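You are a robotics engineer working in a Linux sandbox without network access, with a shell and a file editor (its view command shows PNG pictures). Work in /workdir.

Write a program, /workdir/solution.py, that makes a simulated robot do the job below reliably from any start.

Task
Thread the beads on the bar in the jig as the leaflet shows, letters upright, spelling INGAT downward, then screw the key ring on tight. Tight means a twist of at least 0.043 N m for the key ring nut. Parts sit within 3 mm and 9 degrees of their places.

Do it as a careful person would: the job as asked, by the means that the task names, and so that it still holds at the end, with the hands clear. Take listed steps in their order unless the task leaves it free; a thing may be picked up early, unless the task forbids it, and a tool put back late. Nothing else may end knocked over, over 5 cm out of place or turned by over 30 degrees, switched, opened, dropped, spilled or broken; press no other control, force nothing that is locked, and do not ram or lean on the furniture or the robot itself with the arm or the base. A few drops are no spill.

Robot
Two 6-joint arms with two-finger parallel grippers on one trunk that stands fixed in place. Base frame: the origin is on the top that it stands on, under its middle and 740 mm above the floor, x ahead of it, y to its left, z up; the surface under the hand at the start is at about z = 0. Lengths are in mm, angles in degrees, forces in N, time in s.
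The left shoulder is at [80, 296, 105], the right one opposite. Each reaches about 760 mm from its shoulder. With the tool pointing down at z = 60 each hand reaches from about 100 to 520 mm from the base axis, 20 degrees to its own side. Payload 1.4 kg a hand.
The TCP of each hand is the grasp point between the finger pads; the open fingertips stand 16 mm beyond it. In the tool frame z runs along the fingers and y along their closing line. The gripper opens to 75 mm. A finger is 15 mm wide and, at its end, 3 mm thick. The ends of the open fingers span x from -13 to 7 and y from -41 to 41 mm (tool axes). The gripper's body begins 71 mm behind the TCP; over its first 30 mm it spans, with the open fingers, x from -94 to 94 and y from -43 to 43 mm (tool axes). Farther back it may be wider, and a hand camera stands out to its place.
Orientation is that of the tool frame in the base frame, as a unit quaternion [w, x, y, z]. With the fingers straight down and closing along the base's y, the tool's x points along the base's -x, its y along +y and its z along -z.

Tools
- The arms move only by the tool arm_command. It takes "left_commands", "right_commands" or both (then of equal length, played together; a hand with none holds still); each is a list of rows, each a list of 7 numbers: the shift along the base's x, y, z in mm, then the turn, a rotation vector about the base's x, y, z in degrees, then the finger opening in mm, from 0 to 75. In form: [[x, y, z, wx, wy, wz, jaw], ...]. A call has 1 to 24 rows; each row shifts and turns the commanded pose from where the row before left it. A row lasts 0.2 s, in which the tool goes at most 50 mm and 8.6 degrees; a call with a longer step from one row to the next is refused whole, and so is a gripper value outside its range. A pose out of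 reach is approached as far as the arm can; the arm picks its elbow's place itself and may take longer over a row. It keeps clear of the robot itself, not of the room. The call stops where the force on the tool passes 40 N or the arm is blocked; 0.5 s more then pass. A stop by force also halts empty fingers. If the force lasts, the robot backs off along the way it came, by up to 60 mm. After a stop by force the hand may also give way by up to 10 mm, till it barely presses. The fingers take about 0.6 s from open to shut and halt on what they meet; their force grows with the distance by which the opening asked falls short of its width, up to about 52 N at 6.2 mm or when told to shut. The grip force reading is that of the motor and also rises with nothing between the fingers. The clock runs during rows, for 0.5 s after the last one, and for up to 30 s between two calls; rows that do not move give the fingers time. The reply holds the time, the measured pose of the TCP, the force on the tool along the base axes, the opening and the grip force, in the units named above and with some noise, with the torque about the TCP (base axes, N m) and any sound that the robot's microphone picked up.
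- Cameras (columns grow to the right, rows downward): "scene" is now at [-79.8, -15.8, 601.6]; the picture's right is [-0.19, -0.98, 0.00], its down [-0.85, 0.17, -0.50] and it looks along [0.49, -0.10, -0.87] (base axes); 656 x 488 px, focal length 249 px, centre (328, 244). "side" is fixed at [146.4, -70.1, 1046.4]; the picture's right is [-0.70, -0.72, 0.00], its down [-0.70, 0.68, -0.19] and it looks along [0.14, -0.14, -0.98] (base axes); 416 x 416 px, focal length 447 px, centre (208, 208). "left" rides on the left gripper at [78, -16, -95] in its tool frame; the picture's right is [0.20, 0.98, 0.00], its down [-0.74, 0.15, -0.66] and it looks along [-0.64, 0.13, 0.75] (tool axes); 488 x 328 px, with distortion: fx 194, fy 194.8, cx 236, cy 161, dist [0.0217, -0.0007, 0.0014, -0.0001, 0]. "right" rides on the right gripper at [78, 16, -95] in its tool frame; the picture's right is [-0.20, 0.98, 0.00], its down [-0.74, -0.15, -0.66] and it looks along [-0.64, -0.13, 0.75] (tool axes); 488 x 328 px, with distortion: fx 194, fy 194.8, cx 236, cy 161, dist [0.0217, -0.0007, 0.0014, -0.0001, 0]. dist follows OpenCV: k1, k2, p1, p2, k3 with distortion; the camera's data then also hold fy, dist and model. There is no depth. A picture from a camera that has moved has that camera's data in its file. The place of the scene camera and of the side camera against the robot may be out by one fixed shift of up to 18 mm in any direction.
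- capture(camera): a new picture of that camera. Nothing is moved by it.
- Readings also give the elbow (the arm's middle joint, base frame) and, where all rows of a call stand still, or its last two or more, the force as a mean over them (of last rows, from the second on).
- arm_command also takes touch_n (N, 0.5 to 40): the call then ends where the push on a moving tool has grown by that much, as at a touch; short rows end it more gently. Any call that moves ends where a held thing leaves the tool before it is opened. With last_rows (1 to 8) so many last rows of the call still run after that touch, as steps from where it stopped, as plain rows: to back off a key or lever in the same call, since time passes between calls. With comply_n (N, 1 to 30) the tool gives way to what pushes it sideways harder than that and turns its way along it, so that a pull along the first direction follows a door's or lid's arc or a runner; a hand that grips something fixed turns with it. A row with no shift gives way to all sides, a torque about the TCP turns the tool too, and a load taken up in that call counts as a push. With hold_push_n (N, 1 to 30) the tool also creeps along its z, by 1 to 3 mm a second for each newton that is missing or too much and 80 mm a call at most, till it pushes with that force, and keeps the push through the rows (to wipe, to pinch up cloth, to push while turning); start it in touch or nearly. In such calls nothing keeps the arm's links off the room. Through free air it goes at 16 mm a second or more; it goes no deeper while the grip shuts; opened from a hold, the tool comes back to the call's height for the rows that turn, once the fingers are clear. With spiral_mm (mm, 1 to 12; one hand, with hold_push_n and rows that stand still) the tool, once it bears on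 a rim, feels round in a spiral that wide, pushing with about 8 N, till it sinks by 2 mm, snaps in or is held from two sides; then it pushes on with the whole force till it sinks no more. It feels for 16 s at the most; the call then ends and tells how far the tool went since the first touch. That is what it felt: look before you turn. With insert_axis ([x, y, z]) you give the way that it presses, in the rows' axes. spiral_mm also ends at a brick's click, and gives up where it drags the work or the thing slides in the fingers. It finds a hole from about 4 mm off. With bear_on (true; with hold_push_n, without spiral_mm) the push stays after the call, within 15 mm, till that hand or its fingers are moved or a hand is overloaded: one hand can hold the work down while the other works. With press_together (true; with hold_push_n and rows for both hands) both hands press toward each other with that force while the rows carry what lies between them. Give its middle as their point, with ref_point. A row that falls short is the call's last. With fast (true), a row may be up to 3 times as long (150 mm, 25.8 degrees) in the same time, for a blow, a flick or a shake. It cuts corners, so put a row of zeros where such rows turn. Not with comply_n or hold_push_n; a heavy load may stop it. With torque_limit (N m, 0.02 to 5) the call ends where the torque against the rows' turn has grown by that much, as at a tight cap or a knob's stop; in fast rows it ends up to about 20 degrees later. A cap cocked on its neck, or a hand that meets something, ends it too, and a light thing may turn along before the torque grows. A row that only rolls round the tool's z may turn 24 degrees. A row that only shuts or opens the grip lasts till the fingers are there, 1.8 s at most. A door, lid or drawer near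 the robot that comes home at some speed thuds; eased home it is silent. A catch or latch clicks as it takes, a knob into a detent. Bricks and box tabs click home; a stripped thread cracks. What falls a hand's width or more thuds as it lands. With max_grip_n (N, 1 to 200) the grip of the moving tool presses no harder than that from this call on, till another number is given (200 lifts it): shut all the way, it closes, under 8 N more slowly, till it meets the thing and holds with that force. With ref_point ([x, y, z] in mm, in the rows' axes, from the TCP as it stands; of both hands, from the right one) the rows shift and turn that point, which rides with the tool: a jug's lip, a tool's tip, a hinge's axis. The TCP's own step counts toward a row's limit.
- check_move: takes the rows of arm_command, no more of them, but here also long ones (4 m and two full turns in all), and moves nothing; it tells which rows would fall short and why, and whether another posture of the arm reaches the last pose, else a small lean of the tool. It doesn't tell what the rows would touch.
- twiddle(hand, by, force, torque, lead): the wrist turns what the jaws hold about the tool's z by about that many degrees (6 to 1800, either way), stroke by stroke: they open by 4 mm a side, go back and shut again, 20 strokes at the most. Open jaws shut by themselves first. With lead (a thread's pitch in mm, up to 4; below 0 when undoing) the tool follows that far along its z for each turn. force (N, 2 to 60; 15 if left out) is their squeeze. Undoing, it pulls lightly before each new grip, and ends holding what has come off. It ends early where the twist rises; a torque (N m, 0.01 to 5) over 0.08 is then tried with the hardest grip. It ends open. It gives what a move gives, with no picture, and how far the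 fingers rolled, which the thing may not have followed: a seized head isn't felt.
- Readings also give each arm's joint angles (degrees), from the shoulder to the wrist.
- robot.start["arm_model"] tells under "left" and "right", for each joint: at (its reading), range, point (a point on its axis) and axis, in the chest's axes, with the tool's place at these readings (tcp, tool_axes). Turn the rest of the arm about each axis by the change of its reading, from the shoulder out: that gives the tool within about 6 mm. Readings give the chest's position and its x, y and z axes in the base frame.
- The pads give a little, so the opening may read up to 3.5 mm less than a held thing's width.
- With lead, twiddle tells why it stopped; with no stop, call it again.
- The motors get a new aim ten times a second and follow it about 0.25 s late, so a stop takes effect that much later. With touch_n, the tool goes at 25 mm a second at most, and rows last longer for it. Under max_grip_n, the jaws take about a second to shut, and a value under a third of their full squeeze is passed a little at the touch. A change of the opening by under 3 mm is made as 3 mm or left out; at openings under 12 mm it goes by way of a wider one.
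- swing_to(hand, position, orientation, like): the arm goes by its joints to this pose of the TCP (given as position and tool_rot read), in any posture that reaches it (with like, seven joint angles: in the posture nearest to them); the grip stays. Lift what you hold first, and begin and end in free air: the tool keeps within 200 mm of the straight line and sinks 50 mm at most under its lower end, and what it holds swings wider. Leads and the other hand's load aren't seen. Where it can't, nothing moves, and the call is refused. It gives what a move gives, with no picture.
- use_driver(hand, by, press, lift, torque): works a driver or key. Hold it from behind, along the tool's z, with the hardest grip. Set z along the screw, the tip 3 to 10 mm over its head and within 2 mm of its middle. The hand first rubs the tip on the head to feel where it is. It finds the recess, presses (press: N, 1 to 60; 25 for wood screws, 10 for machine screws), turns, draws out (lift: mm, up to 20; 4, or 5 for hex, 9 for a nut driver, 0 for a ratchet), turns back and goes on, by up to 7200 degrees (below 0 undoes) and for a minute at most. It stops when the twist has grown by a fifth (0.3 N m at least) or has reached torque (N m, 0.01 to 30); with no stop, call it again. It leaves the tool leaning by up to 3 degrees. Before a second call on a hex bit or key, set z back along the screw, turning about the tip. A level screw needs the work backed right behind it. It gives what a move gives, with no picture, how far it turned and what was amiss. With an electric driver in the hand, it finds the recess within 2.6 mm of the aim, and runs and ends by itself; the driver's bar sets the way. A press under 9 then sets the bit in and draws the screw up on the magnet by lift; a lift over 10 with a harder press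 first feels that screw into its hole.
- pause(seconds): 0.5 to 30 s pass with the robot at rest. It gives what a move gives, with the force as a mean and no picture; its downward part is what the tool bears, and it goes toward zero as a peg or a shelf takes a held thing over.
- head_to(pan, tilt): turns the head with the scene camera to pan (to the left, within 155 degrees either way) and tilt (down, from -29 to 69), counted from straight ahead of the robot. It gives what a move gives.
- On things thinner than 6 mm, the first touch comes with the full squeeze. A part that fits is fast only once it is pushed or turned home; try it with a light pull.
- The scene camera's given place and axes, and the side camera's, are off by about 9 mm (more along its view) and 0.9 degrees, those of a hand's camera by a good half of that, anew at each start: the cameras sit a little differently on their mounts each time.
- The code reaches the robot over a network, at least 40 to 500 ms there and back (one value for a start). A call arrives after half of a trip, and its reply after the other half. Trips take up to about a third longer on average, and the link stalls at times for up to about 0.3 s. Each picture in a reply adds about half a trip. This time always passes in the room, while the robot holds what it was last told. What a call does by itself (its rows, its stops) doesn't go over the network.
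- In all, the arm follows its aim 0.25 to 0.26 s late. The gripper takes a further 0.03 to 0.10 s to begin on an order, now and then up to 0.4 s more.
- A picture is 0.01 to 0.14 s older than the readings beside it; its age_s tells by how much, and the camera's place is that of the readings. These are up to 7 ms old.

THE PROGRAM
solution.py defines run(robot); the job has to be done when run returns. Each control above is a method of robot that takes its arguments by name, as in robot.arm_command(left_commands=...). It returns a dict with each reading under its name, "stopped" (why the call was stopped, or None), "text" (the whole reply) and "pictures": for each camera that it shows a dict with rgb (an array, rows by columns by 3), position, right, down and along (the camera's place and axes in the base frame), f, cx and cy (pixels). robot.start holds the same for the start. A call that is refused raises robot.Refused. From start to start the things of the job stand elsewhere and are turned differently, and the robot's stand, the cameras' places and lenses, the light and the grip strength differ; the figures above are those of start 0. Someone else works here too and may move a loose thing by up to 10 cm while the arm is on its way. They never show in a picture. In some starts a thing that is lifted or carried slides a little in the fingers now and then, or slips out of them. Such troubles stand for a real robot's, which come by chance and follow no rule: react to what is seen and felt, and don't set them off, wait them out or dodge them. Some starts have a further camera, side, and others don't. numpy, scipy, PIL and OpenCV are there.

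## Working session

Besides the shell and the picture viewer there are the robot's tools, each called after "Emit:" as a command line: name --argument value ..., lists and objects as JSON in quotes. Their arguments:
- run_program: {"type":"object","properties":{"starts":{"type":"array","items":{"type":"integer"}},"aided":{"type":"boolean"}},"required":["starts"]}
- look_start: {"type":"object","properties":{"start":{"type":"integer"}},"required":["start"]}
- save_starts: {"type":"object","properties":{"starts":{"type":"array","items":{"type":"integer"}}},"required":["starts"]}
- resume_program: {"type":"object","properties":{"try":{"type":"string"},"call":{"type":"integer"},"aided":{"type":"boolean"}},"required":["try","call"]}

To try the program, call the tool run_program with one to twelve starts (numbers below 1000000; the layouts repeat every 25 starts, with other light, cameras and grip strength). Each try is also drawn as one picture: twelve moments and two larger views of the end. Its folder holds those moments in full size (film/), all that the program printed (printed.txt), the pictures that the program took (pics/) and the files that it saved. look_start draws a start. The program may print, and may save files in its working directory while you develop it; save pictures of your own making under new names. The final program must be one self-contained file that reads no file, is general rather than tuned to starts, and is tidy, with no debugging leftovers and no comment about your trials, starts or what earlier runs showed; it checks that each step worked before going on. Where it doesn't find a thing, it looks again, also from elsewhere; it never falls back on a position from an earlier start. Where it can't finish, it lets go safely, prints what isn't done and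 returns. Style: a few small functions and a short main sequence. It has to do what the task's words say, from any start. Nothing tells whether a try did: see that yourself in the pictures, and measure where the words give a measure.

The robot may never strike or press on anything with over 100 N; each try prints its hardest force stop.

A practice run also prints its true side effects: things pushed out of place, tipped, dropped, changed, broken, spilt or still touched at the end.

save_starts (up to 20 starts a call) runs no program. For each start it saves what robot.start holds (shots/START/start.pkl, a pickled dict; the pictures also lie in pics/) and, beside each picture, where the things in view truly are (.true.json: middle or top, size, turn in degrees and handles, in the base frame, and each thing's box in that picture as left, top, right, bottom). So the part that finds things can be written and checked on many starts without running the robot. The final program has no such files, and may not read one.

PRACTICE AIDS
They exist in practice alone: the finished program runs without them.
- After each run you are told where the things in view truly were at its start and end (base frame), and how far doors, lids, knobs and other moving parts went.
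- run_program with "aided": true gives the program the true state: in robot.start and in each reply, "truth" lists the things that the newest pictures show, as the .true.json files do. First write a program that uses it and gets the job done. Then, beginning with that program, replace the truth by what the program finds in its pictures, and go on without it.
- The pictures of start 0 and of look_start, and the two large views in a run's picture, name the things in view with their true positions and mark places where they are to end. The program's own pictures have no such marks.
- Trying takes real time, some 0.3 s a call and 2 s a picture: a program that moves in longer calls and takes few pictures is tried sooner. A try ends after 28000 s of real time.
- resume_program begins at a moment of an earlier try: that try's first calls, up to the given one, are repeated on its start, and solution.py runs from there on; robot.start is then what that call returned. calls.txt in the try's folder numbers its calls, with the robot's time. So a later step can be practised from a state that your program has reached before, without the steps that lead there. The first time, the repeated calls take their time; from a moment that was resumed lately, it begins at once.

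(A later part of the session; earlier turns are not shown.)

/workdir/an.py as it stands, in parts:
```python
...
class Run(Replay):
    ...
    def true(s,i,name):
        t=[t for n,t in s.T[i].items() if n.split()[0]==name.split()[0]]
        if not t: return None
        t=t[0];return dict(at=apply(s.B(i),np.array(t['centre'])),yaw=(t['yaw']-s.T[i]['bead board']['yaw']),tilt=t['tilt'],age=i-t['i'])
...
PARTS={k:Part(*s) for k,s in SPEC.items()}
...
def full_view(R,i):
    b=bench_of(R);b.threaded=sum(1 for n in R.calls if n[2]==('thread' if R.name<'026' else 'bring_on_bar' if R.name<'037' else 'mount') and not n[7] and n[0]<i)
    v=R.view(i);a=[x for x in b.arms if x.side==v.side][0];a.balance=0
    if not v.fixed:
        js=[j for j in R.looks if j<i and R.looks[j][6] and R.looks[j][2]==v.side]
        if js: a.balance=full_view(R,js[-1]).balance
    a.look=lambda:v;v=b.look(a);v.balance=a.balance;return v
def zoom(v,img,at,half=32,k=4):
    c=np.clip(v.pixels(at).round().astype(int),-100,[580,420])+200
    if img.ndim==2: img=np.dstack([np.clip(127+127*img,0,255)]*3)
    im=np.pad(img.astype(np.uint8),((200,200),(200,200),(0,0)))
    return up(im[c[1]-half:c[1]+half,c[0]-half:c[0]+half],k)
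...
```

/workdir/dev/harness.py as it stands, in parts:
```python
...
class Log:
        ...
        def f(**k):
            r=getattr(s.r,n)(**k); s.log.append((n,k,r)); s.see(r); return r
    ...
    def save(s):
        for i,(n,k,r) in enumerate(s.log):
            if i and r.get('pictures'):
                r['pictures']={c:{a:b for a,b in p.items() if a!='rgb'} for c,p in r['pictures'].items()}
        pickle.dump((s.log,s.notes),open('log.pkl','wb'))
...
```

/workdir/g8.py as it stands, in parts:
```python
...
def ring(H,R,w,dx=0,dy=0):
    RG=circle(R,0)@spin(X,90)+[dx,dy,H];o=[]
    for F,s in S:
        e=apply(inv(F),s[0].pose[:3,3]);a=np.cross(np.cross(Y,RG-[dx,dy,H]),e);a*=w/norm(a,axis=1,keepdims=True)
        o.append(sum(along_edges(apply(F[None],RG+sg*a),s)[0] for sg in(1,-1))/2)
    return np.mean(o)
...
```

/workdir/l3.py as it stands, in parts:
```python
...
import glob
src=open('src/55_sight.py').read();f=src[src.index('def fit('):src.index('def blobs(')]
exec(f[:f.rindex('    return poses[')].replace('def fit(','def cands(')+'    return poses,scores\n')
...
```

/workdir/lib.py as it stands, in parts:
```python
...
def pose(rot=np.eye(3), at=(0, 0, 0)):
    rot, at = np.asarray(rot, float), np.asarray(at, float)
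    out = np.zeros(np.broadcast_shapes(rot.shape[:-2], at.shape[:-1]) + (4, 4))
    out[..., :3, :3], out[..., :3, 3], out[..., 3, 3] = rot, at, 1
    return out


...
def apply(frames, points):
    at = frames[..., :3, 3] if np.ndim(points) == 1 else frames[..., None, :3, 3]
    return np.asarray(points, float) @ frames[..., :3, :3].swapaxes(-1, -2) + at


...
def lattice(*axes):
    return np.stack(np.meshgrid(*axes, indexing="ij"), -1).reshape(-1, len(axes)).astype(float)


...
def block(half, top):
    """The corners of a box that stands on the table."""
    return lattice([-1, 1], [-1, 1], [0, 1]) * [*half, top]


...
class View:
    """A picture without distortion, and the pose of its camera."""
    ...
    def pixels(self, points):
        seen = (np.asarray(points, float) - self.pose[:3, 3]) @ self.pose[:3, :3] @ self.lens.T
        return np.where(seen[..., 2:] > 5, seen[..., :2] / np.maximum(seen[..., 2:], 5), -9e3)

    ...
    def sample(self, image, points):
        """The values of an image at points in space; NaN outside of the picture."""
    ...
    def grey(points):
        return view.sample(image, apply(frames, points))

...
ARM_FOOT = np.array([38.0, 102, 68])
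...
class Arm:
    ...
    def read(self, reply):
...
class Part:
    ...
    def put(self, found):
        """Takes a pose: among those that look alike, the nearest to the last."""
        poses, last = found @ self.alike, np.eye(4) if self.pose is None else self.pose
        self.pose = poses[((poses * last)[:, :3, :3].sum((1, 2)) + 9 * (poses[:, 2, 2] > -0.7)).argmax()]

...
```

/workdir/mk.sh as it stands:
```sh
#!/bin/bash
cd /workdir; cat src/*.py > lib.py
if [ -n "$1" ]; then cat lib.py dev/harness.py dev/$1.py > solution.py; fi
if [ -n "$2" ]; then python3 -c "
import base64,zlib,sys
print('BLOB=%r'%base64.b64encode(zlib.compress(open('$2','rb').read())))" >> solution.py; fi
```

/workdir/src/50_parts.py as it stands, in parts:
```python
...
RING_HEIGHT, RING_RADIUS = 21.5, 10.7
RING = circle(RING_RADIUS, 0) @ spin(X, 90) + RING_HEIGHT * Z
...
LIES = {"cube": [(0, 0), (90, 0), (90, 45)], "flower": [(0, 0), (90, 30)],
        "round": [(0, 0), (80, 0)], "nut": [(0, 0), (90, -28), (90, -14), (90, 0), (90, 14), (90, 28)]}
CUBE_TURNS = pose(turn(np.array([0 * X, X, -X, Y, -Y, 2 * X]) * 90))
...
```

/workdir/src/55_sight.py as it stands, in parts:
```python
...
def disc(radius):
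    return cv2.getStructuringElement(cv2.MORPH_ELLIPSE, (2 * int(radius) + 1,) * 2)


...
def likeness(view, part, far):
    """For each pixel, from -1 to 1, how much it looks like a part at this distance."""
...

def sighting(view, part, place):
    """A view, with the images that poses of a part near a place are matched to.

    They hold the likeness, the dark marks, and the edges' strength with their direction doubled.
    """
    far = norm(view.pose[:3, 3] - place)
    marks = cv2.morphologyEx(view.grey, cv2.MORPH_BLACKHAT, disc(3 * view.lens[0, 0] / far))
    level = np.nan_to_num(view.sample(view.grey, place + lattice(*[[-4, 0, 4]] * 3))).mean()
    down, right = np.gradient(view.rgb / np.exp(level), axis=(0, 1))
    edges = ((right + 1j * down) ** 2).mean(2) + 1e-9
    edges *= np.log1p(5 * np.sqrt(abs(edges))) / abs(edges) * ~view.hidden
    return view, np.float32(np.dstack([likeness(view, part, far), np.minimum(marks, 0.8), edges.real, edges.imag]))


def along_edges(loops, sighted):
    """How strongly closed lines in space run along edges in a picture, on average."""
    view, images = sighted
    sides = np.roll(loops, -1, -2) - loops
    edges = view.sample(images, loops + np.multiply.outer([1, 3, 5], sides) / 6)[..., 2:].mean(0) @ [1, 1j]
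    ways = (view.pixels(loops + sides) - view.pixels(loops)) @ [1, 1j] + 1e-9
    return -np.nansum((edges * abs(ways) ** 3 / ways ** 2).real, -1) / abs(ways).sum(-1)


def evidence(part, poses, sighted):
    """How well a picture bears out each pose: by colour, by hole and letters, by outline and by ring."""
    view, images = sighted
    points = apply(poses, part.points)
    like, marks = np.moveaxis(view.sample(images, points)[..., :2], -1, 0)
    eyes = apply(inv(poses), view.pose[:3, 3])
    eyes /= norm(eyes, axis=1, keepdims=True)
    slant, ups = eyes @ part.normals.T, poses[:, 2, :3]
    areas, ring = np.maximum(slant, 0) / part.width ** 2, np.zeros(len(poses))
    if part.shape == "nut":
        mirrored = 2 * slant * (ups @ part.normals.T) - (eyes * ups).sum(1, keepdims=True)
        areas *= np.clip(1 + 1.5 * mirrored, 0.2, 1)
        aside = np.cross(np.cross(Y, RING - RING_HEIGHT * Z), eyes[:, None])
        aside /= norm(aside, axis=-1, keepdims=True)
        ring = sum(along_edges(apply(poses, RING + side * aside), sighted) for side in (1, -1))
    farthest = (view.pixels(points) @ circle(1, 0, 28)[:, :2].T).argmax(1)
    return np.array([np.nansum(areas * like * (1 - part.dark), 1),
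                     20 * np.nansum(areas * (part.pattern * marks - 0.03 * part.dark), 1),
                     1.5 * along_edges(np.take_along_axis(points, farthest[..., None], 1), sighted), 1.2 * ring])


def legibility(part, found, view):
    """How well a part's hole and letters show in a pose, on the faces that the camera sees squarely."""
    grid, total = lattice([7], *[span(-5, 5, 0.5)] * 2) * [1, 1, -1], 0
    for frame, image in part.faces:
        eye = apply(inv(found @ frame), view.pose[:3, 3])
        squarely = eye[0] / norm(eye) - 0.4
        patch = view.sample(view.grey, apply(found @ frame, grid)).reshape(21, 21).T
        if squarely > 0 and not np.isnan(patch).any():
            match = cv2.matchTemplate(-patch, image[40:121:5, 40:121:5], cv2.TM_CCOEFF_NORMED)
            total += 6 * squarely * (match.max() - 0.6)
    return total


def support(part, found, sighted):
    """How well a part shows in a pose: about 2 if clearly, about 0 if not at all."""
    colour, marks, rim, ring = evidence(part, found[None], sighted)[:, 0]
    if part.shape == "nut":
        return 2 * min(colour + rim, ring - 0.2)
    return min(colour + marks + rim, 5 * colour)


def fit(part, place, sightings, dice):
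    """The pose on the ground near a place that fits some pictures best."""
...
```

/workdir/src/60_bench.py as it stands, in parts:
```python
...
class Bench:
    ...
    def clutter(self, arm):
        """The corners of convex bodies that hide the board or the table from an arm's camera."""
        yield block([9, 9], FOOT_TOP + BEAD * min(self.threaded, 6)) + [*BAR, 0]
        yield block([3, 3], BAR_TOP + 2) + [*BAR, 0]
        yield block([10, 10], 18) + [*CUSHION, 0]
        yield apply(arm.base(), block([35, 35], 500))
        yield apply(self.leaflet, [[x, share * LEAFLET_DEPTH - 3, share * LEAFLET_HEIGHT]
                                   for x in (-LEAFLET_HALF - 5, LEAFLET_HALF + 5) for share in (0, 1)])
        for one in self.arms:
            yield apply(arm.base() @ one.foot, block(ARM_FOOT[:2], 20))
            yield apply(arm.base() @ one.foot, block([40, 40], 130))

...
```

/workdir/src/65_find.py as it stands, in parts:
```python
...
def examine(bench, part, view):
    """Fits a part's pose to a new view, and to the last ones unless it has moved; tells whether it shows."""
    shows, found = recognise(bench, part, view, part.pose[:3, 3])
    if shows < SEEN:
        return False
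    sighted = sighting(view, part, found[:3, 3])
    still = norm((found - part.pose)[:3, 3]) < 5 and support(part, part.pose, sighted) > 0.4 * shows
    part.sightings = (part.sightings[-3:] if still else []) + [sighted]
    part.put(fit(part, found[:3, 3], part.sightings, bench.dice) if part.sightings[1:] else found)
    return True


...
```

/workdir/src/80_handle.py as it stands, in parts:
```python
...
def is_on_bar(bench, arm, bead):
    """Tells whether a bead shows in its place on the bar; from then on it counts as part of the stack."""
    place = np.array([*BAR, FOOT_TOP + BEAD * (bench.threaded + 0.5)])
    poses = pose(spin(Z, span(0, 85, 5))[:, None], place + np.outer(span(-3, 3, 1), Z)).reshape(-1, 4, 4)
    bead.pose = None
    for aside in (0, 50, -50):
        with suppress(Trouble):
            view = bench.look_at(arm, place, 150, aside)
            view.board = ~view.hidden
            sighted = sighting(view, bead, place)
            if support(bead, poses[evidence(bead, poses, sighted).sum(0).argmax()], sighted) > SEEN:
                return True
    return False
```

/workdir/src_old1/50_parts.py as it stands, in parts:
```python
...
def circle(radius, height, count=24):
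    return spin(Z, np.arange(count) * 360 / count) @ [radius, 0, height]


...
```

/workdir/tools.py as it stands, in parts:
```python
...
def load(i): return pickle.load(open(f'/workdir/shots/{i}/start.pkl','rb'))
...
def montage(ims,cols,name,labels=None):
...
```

```bash
cd /workdir && export OMP_NUM_THREADS=1 OPENBLAS_NUM_THREADS=1; cat > n2.py <<'EOF'
# dataset of nut views: episodes (same true pose) of recognise calls
from an import *
import glob
out=[]
for d in sorted(glob.glob('runs/0[234][0-9]*')):
    if d[5:8]<'026' or not os.path.exists(d+'/log.pkl'): continue
    R=Run(d[5:]);seen=set()
    for n in R.calls:
        if n[2]=='recognise' and any(isinstance(x,dict) and x.get('name')=='key ring' for x in n[4]) and n[0] in R.looks and n[6]:
            t=R.true(n[0],'key');place=[x for x in n[4] if isinstance(x,np.ndarray)][0]
            if t is None: continue
            pos=norm(place[:2]-t['at'][:2])<26
            if pos and (t['at'][2]>32 or t['age']): continue
            if (n[0],pos) in seen and pos: continue
            seen.add((n[0],pos));out.append((R.name,n[0],bool(pos),place,t,n[6][0],n[6][1]))
pickle.dump(out,open('tmp/nutset.pkl','wb'))
P=[o for o in out if o[2]];N=[o for o in out if not o[2]]
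print(len(P),len(N))
for name,S in(('upright',[o for o in P if o[4]['tilt']<20]),('lying',[o for o in P if o[4]['tilt']>=20])):
    s=np.array([o[5] for o in S]);e=np.array([norm((apply(o[6],12.3*Z)-o[4]['at'])[:2]) for o in S])
    print(name,len(S),'support pct',np.percentile(s,[2,5,10,25,50]).round(2).tolist(),'err pct',np.percentile(e,[50,75,90,95,98]).round(2).tolist())
print('neg>0.7',[(o[0][4:],o[1],round(o[5],1),o[6][:2,3].round().tolist()) for o in N if o[5]>0.7])
EOF
python3 n2.py
```

```text
566 541
upright 143 support pct [0.19, 0.31, 0.46, 0.65, 0.85] err pct [1.14, 2.46, 3.81, 4.4, 5.38]
lying 423 support pct [0.06, 0.29, 0.47, 0.84, 1.6] err pct [1.11, 3.37, 17.23, 25.05, 26.67]
neg>0.7 [('start101', 20, np.float64(1.2), [372.0, -4.0]), ('start101', 392, np.float64(0.9), [403.0, 29.0]), ('start101', 396, np.float64(0.7), [375.0, -3.0]), ('start101', 408, np.float64(1.4), [372.0, 0.0]), ('start101', 411, np.float64(1.0), [368.0, 5.0]), ('start101', 424, np.float64(1.4), [374.0, -0.0]), ('start101', 424, np.float64(1.3), [402.0, 26.0]), ('start101', 424, np.float64(1.5), [413.0, 37.0]), ('start101', 431, np.float64(1.0), [369.0, -1.0]), ('start101', 431, np.float64(1.5), [387.0, 12.0]), ('start101', 440, np.float64(1.0), [361.0, 2.0]), ('start101', 442, np.float64(1.3), [364.0, -3.0]), ('start101', 449, np.float64(1.5), [375.0, 2.0]), ('start101', 20, np.float64(1.2), [374.0, -2.0]), ('start100', 457, np.float64(1.9), [205.0, -76.0]), ('start100', 21, np.float64(1.0), [-293.0, -73.0]), ('start100', 235, np.float64(1.6), [-287.0, -72.0]), ('start114', 404, np.float64(0.8), [-304.0, -89.0]), ('start116', 20, np.float64(1.4), [378.0, -4.0]), ('start116', 20, np.float64(0.8), [397.0, 14.0]), ('start116', 20, np.float64(1.4), [378.0, -4.0]), ('start116', 286, np.float64(1.0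), [327.0, -169.0]), ('start116', 286, np.float64(1.2), [309.0, -158.0]), ('start116', 308, np.float64(0.7), [342.0, -183.0]), ('start116', 315, np.float64(1.3), [312.0, -238.0]), ('start116', 336, np.float64(1.0), [308.0, -233.0]), ('start116', 336, np.float64(0.9), [276.0, -224.0]), ('start116', 339, np.float64(1.4), [328.0, -205.0]), ('start116', 344, np.float64(1.1), [384.0, 6.0]), ('start116', 346, np.float64(0.9), [386.0, 12.0]), ('start116', 348, np.float64(1.2), [386.0, 7.0]), ('start116', 355, np.float64(0.8), [287.0, -84.0]), ('start116', 465, np.float64(1.0), [324.0, -261.0]), ('start116', 475, np.float64(0.7), [283.0, -224.0]), ('start116', 475, np.float64(1.1), [309.0, -222.0]), ('start116', 542, np.float64(1.4), [349.0, -185.0]), ('start116', 556, np.float64(1.2), [391.0, 10.0]), ('start116', 556, np.float64(1.8), [377.0, -3.0]), ('start116', 558, np.float64(1.1), [373.0, 0.0]), ('start116', 560, np.float64(1.3), [372.0, -4.0]), ('start116', 562, np.float64(0.8), [373.0, -1.0]), ('start116', 568, np.float64(0.8), [290.0, -236.0]), ('start116', 568, np.float64(0.7), [334.0, -255.0]), ('start116', 606, np.float64(1.4), [345.0, -183.0]), ('start116', 622, np.float64(0.9), [416.0, 35.0]), ('start116', 655, np.float64(0.9), [309.0, -258.0]), ('start116', 728, np.float64(0.7), [94.0, 88.0]), ('start117', 304, np.float64(0.7), [-252.0, -1.0]), ('start117', 306, np.float64(0.7), [-272.0, 31.0]), ('start117', 320, np.float64(0.7), [-74.0, 54.0]), ('start117', 325, np.float64(0.8), [-94.0, 83.0]), ('start117', 331, np.float64(1.5), [-290.0, 128.0]), ('start117', 335, np.float64(1.0), [-261.0, -116.0]), ('start117', 335, np.float64(0.7), [-152.0, -226.0]), ('start117', 340, np.float64(0.9), [-329.0, -125.0]), ('start117', 340, np.float64(1.0), [-410.0, -119.0]), ('start117',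 342, np.float64(1.6), [-435.0, -82.0]), ('start117', 344, np.float64(0.8), [-431.0, -77.0]), ('start117', 347, np.float64(1.2), [-169.0, 148.0]), ('start117', 347, np.float64(1.1), [-167.0, 171.0]), ('start117', 351, np.float64(0.7), [-203.0, 176.0]), ('start117', 353, np.float64(0.8), [-208.0, 230.0]), ('start117', 363, np.float64(1.1), [-357.0, -124.0]), ('start117', 368, np.float64(1.2), [131.0, -17.0]), ('start117', 368, np.float64(1.0), [124.0, 1.0]), ('start117', 375, np.float64(1.0), [132.0, 28.0]), ('start117', 399, np.float64(1.1), [238.0, 234.0]), ('start129', 337, np.float64(1.3), [366.0, -5.0]), ('start129', 339, np.float64(1.4), [365.0, -6.0]), ('start129', 341, np.float64(1.3), [361.0, -6.0]), ('start129', 346, np.float64(0.8), [371.0, -1.0]), ('start129', 349, np.float64(1.2), [369.0, 4.0]), ('start129', 351, np.float64(1.2), [365.0, -2.0]), ('start129', 354, np.float64(0.9), [370.0, 3.0]), ('start129', 356, np.float64(1.7), [365.0, -4.0]), ('start129', 382, np.float64(0.8), [288.0, -137.0]), ('start129', 398, np.float64(0.9), [202.0, -200.0]), ('start129', 408, np.float64(0.9), [193.0, -162.0]), ('start129', 408, np.float64(0.8), [164.0, -176.0]), ('start129', 416, np.float64(1.4), [38.0, -259.0]), ('start129', 416, np.float64(1.1), [-1.0, -295.0]), ('start129', 419, np.float64(1.2), [40.0, -255.0]), ('start129', 422, np.float64(1.3), [32.0, -255.0]), ('start129', 425, np.float64(1.2), [25.0, -272.0]), ('start129', 425, np.float64(0.8), [-1.0, -297.0]), ('start129', 427, np.float64(0.9), [21.0, -271.0]), ('start129', 430, np.float64(1.3), [15.0, -276.0]), ('start129', 451, np.float64(1.9), [370.0, -5.0]), ('start129', 453, np.float64(1.7), [365.0, -3.0]), ('start129', 464, np.float64(0.8), [-66.0, 42.0]), ('start129', 502, np.float64(1.3), [397.0, 27.0]),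 ('start129', 504, np.float64(1.4), [403.0, 28.0]), ('start129', 506, np.float64(1.3), [391.0, 22.0]), ('start129', 508, np.float64(1.2), [394.0, 20.0]), ('start129', 510, np.float64(1.4), [392.0, 24.0]), ('start129', 512, np.float64(1.0), [399.0, 22.0]), ('start129', 516, np.float64(1.6), [404.0, 30.0]), ('start129', 525, np.float64(1.3), [407.0, 34.0]), ('start129', 525, np.float64(1.6), [379.0, 7.0]), ('start129', 527, np.float64(1.4), [373.0, 7.0]), ('start129', 529, np.float64(1.1), [367.0, 1.0]), ('start129', 531, np.float64(1.2), [370.0, -3.0]), ('start129', 537, np.float64(0.8), [405.0, 42.0]), ('start129', 539, np.float64(1.5), [410.0, 38.0]), ('start129', 541, np.float64(0.9), [370.0, -2.0]), ('start129', 543, np.float64(1.5), [367.0, -6.0]), ('start129', 545, np.float64(1.7), [365.0, -4.0]), ('start129', 553, np.float64(0.9), [339.0, 41.0]), ('start129', 559, np.float64(1.5), [129.0, 174.0]), ('start129', 578, np.float64(1.3), [-118.0, 36.0]), ('start131', 104, np.float64(1.0), [106.0, -82.0])]
```

```bash
cd /workdir && export OMP_NUM_THREADS=1 OPENBLAS_NUM_THREADS=1; cat > n3.py <<'EOF'
# cache views of the nut set
from an import *
S=pickle.load(open('tmp/nutset.pkl','rb'));runs={};V={}
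for o in S:
    if o[0] not in runs: runs={o[0]:Run(o[0])}
    if (o[0],o[1]) in V: continue
    v=full_view(runs[o[0]],o[1])
    V[o[0],o[1]]=dict(lens=v.lens,pose=v.pose,rgb=np.round(v.rgb).astype(np.uint8),masks=np.packbits([v.hidden,v.clutter,v.jig,v.board,v.table]),balance=v.balance,fixed=v.fixed)
pickle.dump(V,open('tmp/nutviews.pkl','wb'));print(len(V))
EOF
time python3 n3.py; ls -la tmp/nutviews.pkl
cat > n4.py <<'EOF'
from an import *
S=pickle.load(open('tmp/nutset.pkl','rb'));V=pickle.load(open('tmp/nutviews.pkl','rb'));nut=PARTS['key']
def getview(o):
    d=V[o[0],o[1]];v=View.__new__(View);v.lens,v.pose,v.fixed=d['lens'],d['pose'],d['fixed'];v.rgb=np.float32(d['rgb']);v.grey=np.log(v.rgb.mean(2)+8)
    v.hidden,v.clutter,v.jig,v.board,v.table=np.unpackbits(d['masks']).reshape(5,*v.grey.shape)>0
    red,green,blue=np.moveaxis(cv2.GaussianBlur(np.log(v.rgb+5),(0,0),0.6),-1,0)
    v.tint=(red-green+1j*(blue-green)-d['balance']).astype(np.complex64);return v
def err(o,P): return norm((apply(P,12.3*Z)-o[4]['at'])[:2])
def thin_of(v,far,k=3.5):
    g=cv2.medianBlur(np.uint8(v.rgb),2*int(k*v.lens[0,0]/far+0.5)+1)
    return np.sqrt((np.log((v.rgb+8)/(g+8.0))**2).mean(2)).astype(np.float32)
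if __name__=='__main__':
    rng=np.random.default_rng(1);ims=[];lab=[]
    P=[o for o in S if o[2] and err(o,o[6])<3 and o[5]<1];N=[o for o in S if not o[2] and o[5]>1]
    for o in [P[i] for i in rng.choice(len(P),16,False)]+[N[i] for i in rng.choice(len(N),8,False)]:
        v=getview(o);at=apply(o[6],12*Z);far=norm(v.pose[:3,3]-at);h=int(30*194/far)
        t=thin_of(v,far)
        a=[cv2.resize(zoom(v,x,at,h,1),(150,150),interpolation=cv2.INTER_CUBIC) for x in(v.rgb,t*5-1)]
        ims.append(np.hstack(a));lab.append(f'{o[5]:.1f} {far:.0f}')
    montage(ims,4,'m',lab)
EOF
python3 n4.py
```

```text
763
-rw-r--r-- 1 agent agent 443028121 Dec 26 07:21 tmp/nutviews.pkl
real	1m12.804s
user	1m9.222s
sys	0m5.144s
```

View /workdir/tmp/m.png

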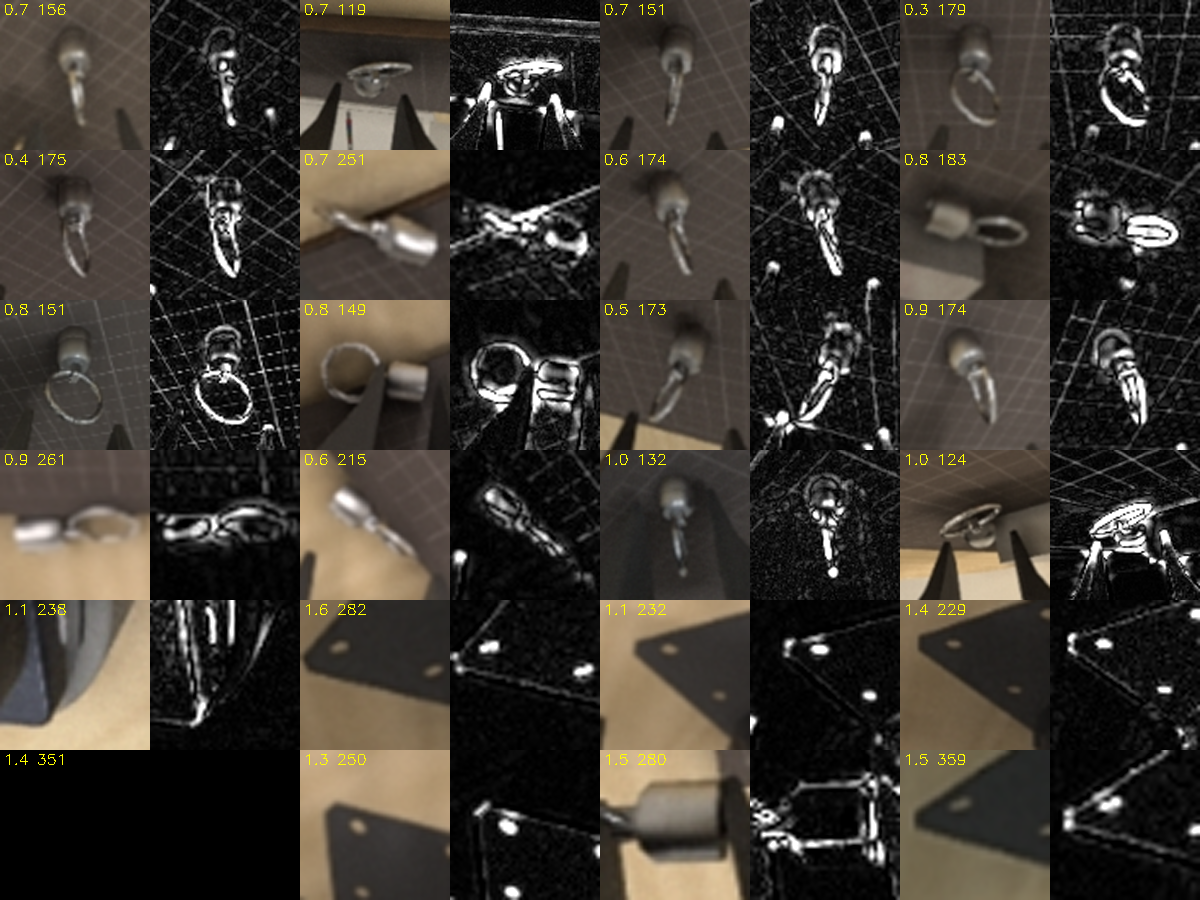

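```bash
cd /workdir && export OMP_NUM_THREADS=1 OPENBLAS_NUM_THREADS=1; cp -r src src_old7; python3 - <<'EOF'
def sub(p,a,b):
    s=open(p).read();assert s.count(a)==1,(p,a,s.count(a));open(p,'w').write(s.replace(a,b))
p='src/55_sight.py'
sub(p,'''    They hold the likeness, the dark marks, and the edges' strength with their direction doubled.
    """
    far = norm(view.pose[:3, 3] - place)
    marks = cv2.morphologyEx(view.grey, cv2.MORPH_BLACKHAT, disc(3 * view.lens[0, 0] / far))
''','''    They hold the likeness, the dark marks or the wire, and the edges' strength with their direction doubled.
    """
    far = norm(view.pose[:3, 3] - place)
    size = min(3 * view.lens[0, 0] / far, 9)
    marks = np.minimum(cv2.morphologyEx(view.grey, cv2.MORPH_BLACKHAT, disc(size)), 0.8)
    if part.shape == "nut":
        thin = norm(np.log((view.rgb + 8) / (cv2.medianBlur(np.uint8(view.rgb), 2 * int(size) + 3) + 8.0)), axis=2)
        marks = cv2.GaussianBlur(np.clip(4 * thin - 0.3, 0, 1) * ~view.clutter, (0, 0), 0.6)
''')
sub(p,"* ~view.hidden\n    return view, np.float32(np.dstack([likeness(view, part, far), np.minimum(marks, 0.8), edges","* ~view.clutter\n    return view, np.float32(np.dstack([likeness(view, part, far), marks, edges")
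s=open(p).read();a=s.index("def evidence");b=s.index("def legibility")
s=s[:a]+'''def along_ring(poses, sighted):
    """How much more wire shows along the key ring than around it."""
    view, images = sighted
    radial = (RING - RING_HEIGHT * Z) / RING_RADIUS
    aside = np.cross(np.cross(Y, radial), apply(inv(poses), view.pose[:3, 3])[:, None])
    aside *= np.sign((aside * radial).sum(-1, keepdims=True)) / norm(aside, axis=-1, keepdims=True)
    on, around = (np.nan_to_num(view.sample(images, apply(poses, RING + by * aside))[..., 1]) for by in (0, 3.5))
    return on.mean(1) - around.mean(1)


def evidence(part, poses, sighted):
    """How well a picture bears out each pose: by colour, by outline, and by hole and letters or by ring."""
    view, images = sighted
    points = apply(poses, part.points)
    like, marks = np.moveaxis(view.sample(images, points)[..., :2], -1, 0)
    eyes = apply(inv(poses), view.pose[:3, 3])
    eyes /= norm(eyes, axis=1, keepdims=True)
    slant, ups = eyes @ part.normals.T, poses[:, 2, :3]
    areas = np.maximum(slant, 0) / part.width ** 2
    if part.shape == "nut":
        mirrored = 2 * slant * (ups @ part.normals.T) - (eyes * ups).sum(1, keepdims=True)
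        areas *= np.clip(1 + 1.5 * mirrored, 0.2, 1)
        detail = 2 * along_ring(poses, sighted)
    else:
        detail = 20 * np.nansum(areas * (part.pattern * marks - 0.03 * part.dark), 1)
    farthest = (view.pixels(points) @ circle(1, 0, 28)[:, :2].T).argmax(1)
    rim = 1.5 * along_edges(np.take_along_axis(points, farthest[..., None], 1), sighted)
    return np.array([np.nansum(areas * like * (1 - part.dark), 1), rim, detail])


'''+s[b:]
open(p,'w').write(s)
sub(p,'''    colour, marks, rim, ring = evidence(part, found[None], sighted)[:, 0]
    if part.shape == "nut":
        return 2 * min(colour + rim, ring - 0.2)
    return min(colour + marks + rim, 5 * colour)
''','''    colour, rim, detail = evidence(part, found[None], sighted)[:, 0]
    if part.shape == "nut":
        return 2 * min(colour + rim, detail - 0.2)
    return min(colour + rim + detail, 5 * colour)
''')
sub('src/50_parts.py','''"nut": [(0, 0), (90, -28), (90, -14), (90, 0), (90, 14), (90, 28)]}''','''"nut": [(0, 0)] + [(90, roll) for roll in (-60, -28, -14, 0, 14, 28, 60, 90)]}''')
sub('src/80_handle.py','''            view.board = ~view.hidden
''','''            view.board, view.clutter = ~view.hidden, view.hidden
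''')
EOF
./mk.sh; cat > n5.py <<'EOF'
from n4 import *
k=int(sys.argv[1]);out=[];dice=np.random.default_rng(0);t0=time.time()
for j,o in list(enumerate(S))[k::2]:
    if not o[2] and o[5]<0.3: continue
    if o[2] and o[4]['tilt']>20 and j%3: continue
    v=getview(o);s=sighting(v,nut,o[3]);nut.pose=None;P=fit(nut,o[3],[s],dice)
    out.append((j,P,evidence(nut,P[None],s)[:,0],norm(v.pose[:3,3]-P[:3,3])))
pickle.dump(out,open(f'tmp/nutfit{k}.pkl','wb'));print(len(out),time.time()-t0)
EOF
python3 n5.py 0 & python3 n5.py 1; wait
cat > n6.py <<'EOF'
from an import *
S=pickle.load(open('tmp/nutset.pkl','rb'))
F=sum((pickle.load(open(f'tmp/nutfit{k}.pkl','rb')) for k in(0,1)),[])
def err(o,P): return norm((apply(P,12.3*Z)-o[4]['at'])[:2])
pc=lambda x,q:np.percentile(x,q,axis=0).round(2).T.tolist()
for name,f in(('upright',lambda o:o[2] and o[4]['tilt']<20),('lying',lambda o:o[2] and o[4]['tilt']>=20)):
    G=[x for x in F if f(S[x[0]])]
    e=np.array([err(S[x[0]],x[1]) for x in G]);e0=np.array([err(S[x[0]],S[x[0]][6]) for x in G]);E=np.array([x[2] for x in G])
    print(name,len(G),'err new',pc(e,[50,75,90,95]),'old',pc(e0,[50,75,90,95]));print('   ev',pc(E[e<5],[2,10,50]))
G=[x for x in F if not S[x[0]][2]];E=np.array([x[2] for x in G]);print('neg',len(G),pc(E,[50,90,98,100]))
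if __name__=='__main__':
    im=np.full((600,600,3),255,np.uint8)
    for t in np.arange(0,2.1,0.5): cv2.line(im,(int(150+200*t),0),(int(150+200*t),600),(200,)*3);cv2.line(im,(0,int(550-250*t)),(600,int(550-250*t)),(200,)*3)
    for j,P,E,far in F:
        o=S[j];c=(255,0,0) if not o[2] else (255,180,0) if err(o,P)>5 else (0,0,255) if o[4]['tilt']<20 else (0,160,0)
        cv2.circle(im,(int(150+200*(E[0]+E[1])),int(550-250*E[2])),3 if far<220 else 2,c,-1 if far<220 else 1)
    save('m',im)
EOF
python3 n6.py
```

```text
233 409.87456226348877
234 410.1572482585907
upright 143 err new [0.96, 1.63, 3.78, 7.61] old [1.14, 2.46, 3.81, 4.4]
   ev [[-0.1, -0.06, 0.09], [0.15, 0.27, 0.36], [0.91, 1.09, 1.26]]
lying 143 err new [1.07, 2.63, 9.44, 14.81] old [1.13, 3.67, 21.97, 25.33]
   ev [[0.0, 0.24, 0.69], [0.11, 0.17, 0.52], [0.31, 0.56, 1.19]]
neg 181 [[0.05, 0.53, 0.83, 0.91], [0.24, 0.49, 0.9, 1.19], [0.02, 0.58, 0.94, 1.05]]
```

View /workdir/tmp/m.png

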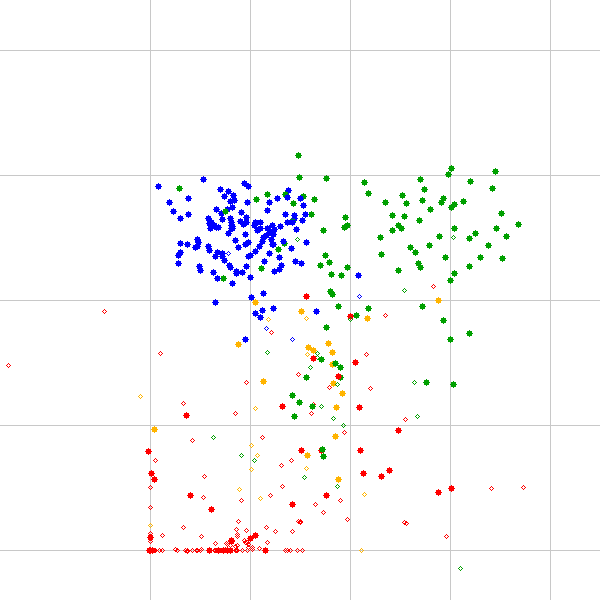

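```bash
cd /workdir && export OMP_NUM_THREADS=1 OPENBLAS_NUM_THREADS=1; cat > n7.py <<'EOF'
from n4 import *
F=sum((pickle.load(open(f'tmp/nutfit{k}.pkl','rb')) for k in(0,1)),[])
def tile(x):
    j,P,E,far=x;o=S[j];v=getview(o);at=apply(P,12*Z);h=int(32*194/norm(v.pose[:3,3]-at));c=np.clip(v.pixels(at).round().astype(int),-100,[580,420])
    im=cv2.resize(zoom(v,v.rgb,at,h,1),(150,150),interpolation=cv2.INTER_CUBIC)
    for p in v.pixels(apply(P,np.vstack([RING[::2],circle(6.8,-7,8),circle(6.8,5.5,8)]))): cv2.circle(im,tuple(np.int32(np.clip((p-c+h+0.5)*75/h,-9,200))),1,(255,0,0),-1)
    cv2.putText(im,f'{E[0]+E[1]:.1f} {E[2]:.1f} {far:.0f}',(2,12),0,0.42,(255,255,0));cv2.putText(im,f'{o[0][1:3]}_{o[0][-3:]}:{o[1]}',(2,146),0,0.4,(0,255,255));return im
neg=sorted([x for x in F if not S[x[0]][2] and S[x[0]][0]!='038_start117'],key=lambda x:-x[2][2])[:16]
low=sorted([x for x in F if S[x[0]][2] and err(S[x[0]],x[1])<5],key=lambda x:x[2][2])[:16]
bad=[x for x in F if S[x[0]][2] and err(S[x[0]],x[1])>5];print(len(bad))
montage([tile(x) for x in neg+low+bad[:32]],8,'m')
EOF
python3 n7.py
```

```text
34
```

View /workdir/tmp/m.png

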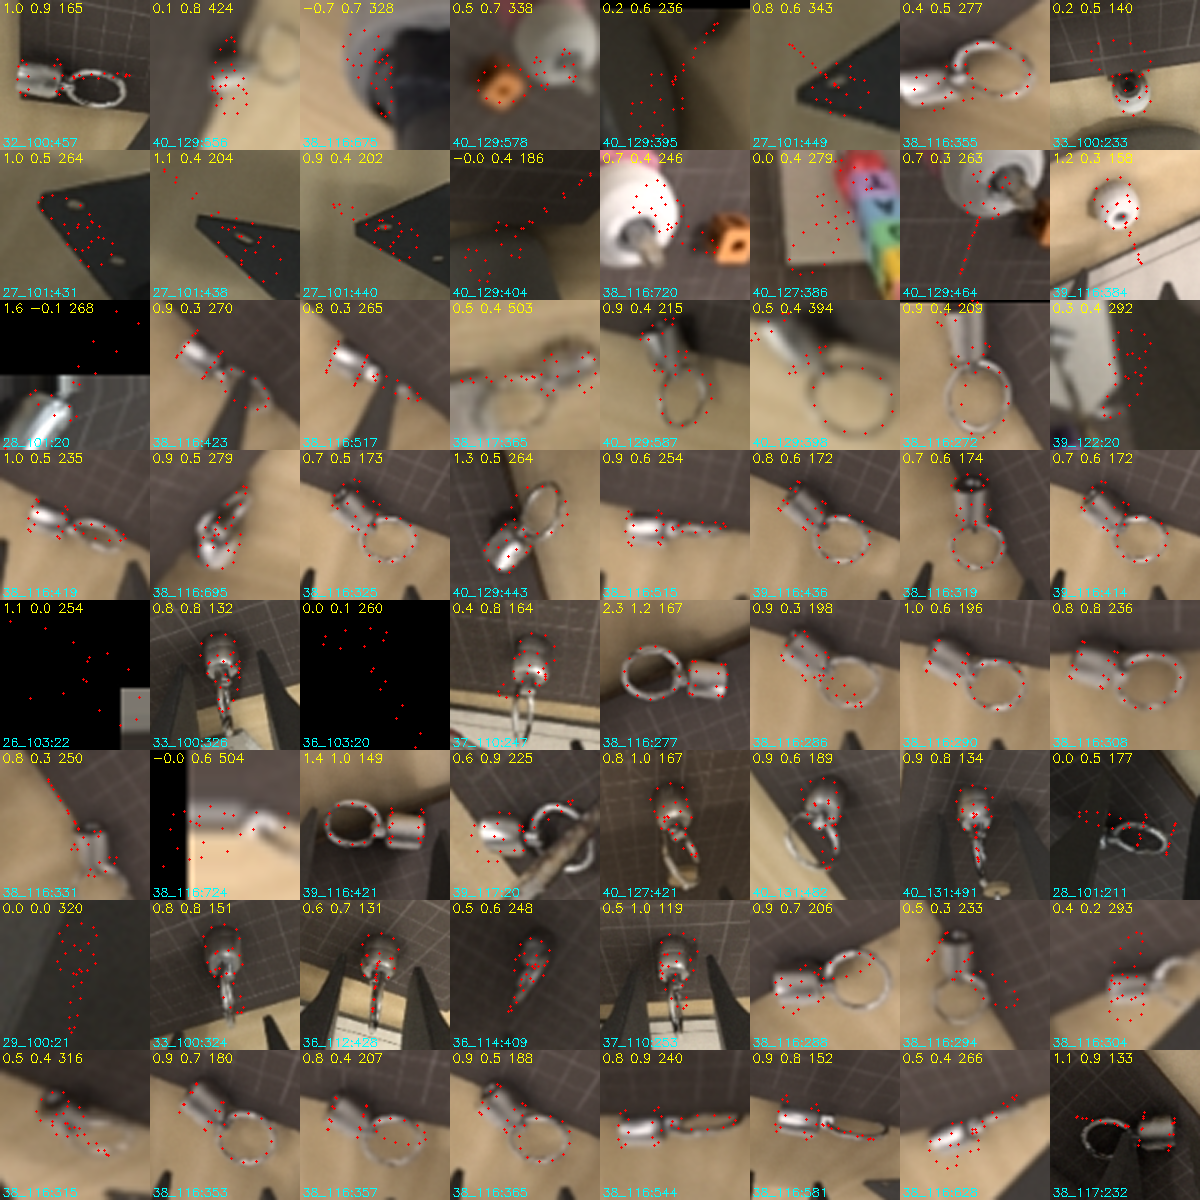

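```bash
cd /workdir && export OMP_NUM_THREADS=1 OPENBLAS_NUM_THREADS=1; python3 - <<'EOF'
def sub(p,a,b):
    s=open(p).read();assert s.count(a)==1,(p,a,s.count(a));open(p,'w').write(s.replace(a,b))
p='src/55_sight.py'
s=open(p).read();a=s.index("def sighting");b=s.index("def along_edges")
s=s[:a]+'''def wires(view, size):
    """For each pixel, from 0 to 1, how much it stands out as part of a line thinner than that size."""
    plain = cv2.medianBlur(np.uint8(view.rgb), 2 * int(size) + 3) + 8.0
    thin = norm(np.log((view.rgb + 8) / plain), axis=2) * np.where(view.table, 8, 4)
    return np.where(view.hidden, np.nan, cv2.GaussianBlur(np.clip(thin - 0.3, 0, 1), (0, 0), 0.6))


def sighting(view, part, place):
    """A view, with the images that poses of a part near a place are matched to.

    They hold the likeness, the dark marks or the wires, and the edges' strength with their direction doubled.
    """
    far = norm(view.pose[:3, 3] - place)
    size = min(3 * view.lens[0, 0] / far, 9)
    marks = wires(view, size) if part.shape == "nut" else cv2.morphologyEx(view.grey, cv2.MORPH_BLACKHAT, disc(size))
    level = np.nan_to_num(view.sample(view.grey, place + lattice(*[[-4, 0, 4]] * 3))).mean()
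    down, right = np.gradient(view.rgb / np.exp(level), axis=(0, 1))
    edges = ((right + 1j * down) ** 2).mean(2) + 1e-9
    edges *= np.log1p(5 * np.sqrt(abs(edges))) / abs(edges) * ~view.clutter
    return view, np.float32(np.dstack([likeness(view, part, far), marks, edges.real, edges.imag]))


'''+s[b:]
open(p,'w').write(s)
sub(p,'''    on, around = (np.nan_to_num(view.sample(images, apply(poses, RING + by * aside))[..., 1]) for by in (0, 3.5))
    return on.mean(1) - around.mean(1)
''','''    on, around = (view.sample(images, apply(poses, RING + by * aside))[..., 1] for by in (0, 3.5))
    return (np.nan_to_num(on, nan=0.35) - np.nan_to_num(around)).mean(1)
''')
sub(p,"(part.pattern * marks - 0.03","(part.pattern * np.minimum(marks, 0.8) - 0.03")
p='src/65_find.py'
sub(p,'''    sighted = sighting(view, part, found[:3, 3])
    still = norm((found - part.pose)[:3, 3]) < 5 and support(part, part.pose, sighted) > 0.4 * shows
    part.sightings = (part.sightings[-3:] if still else []) + [sighted]
    part.put(fit(part, found[:3, 3], part.sightings, bench.dice) if part.sightings[1:] else found)
''','''    sighted = sighting(view, part, found[:3, 3])
    still = norm((found - part.pose)[:3, 3]) < 4 or support(part, part.pose, sighted) > 0.3 * shows
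    part.sightings = (part.sightings[-3:] if still else []) + [sighted]
    part.put(fit(part, (found + part.pose)[:3, 3] / 2, part.sightings, bench.dice) if part.sightings[1:] else found)
''')
sub('src/60_bench.py',"block(ARM_FOOT[:2], 20)","block(ARM_FOOT[:2] + 8, 15)")
EOF
./mk.sh; python3 n5.py 0 & python3 n5.py 1; wait; python3 n6.py
```

```text
233 401.74969577789307
234 406.43440890312195
upright 143 err new [0.96, 1.48, 3.3, 4.21] old [1.14, 2.46, 3.81, 4.4]
   ev [[-0.1, -0.06, 0.1], [0.15, 0.27, 0.37], [0.88, 1.08, 1.26]]
lying 143 err new [1.15, 2.44, 8.29, 12.72] old [1.13, 3.67, 21.97, 25.33]
   ev [[-0.0, 0.25, 0.69], [0.07, 0.15, 0.52], [0.56, 0.79, 1.23]]
neg 181 [[0.02, 0.57, 0.82, 0.9], [0.13, 0.52, 0.83, 1.19], [0.68, 0.96, 1.31, 1.61]]
```

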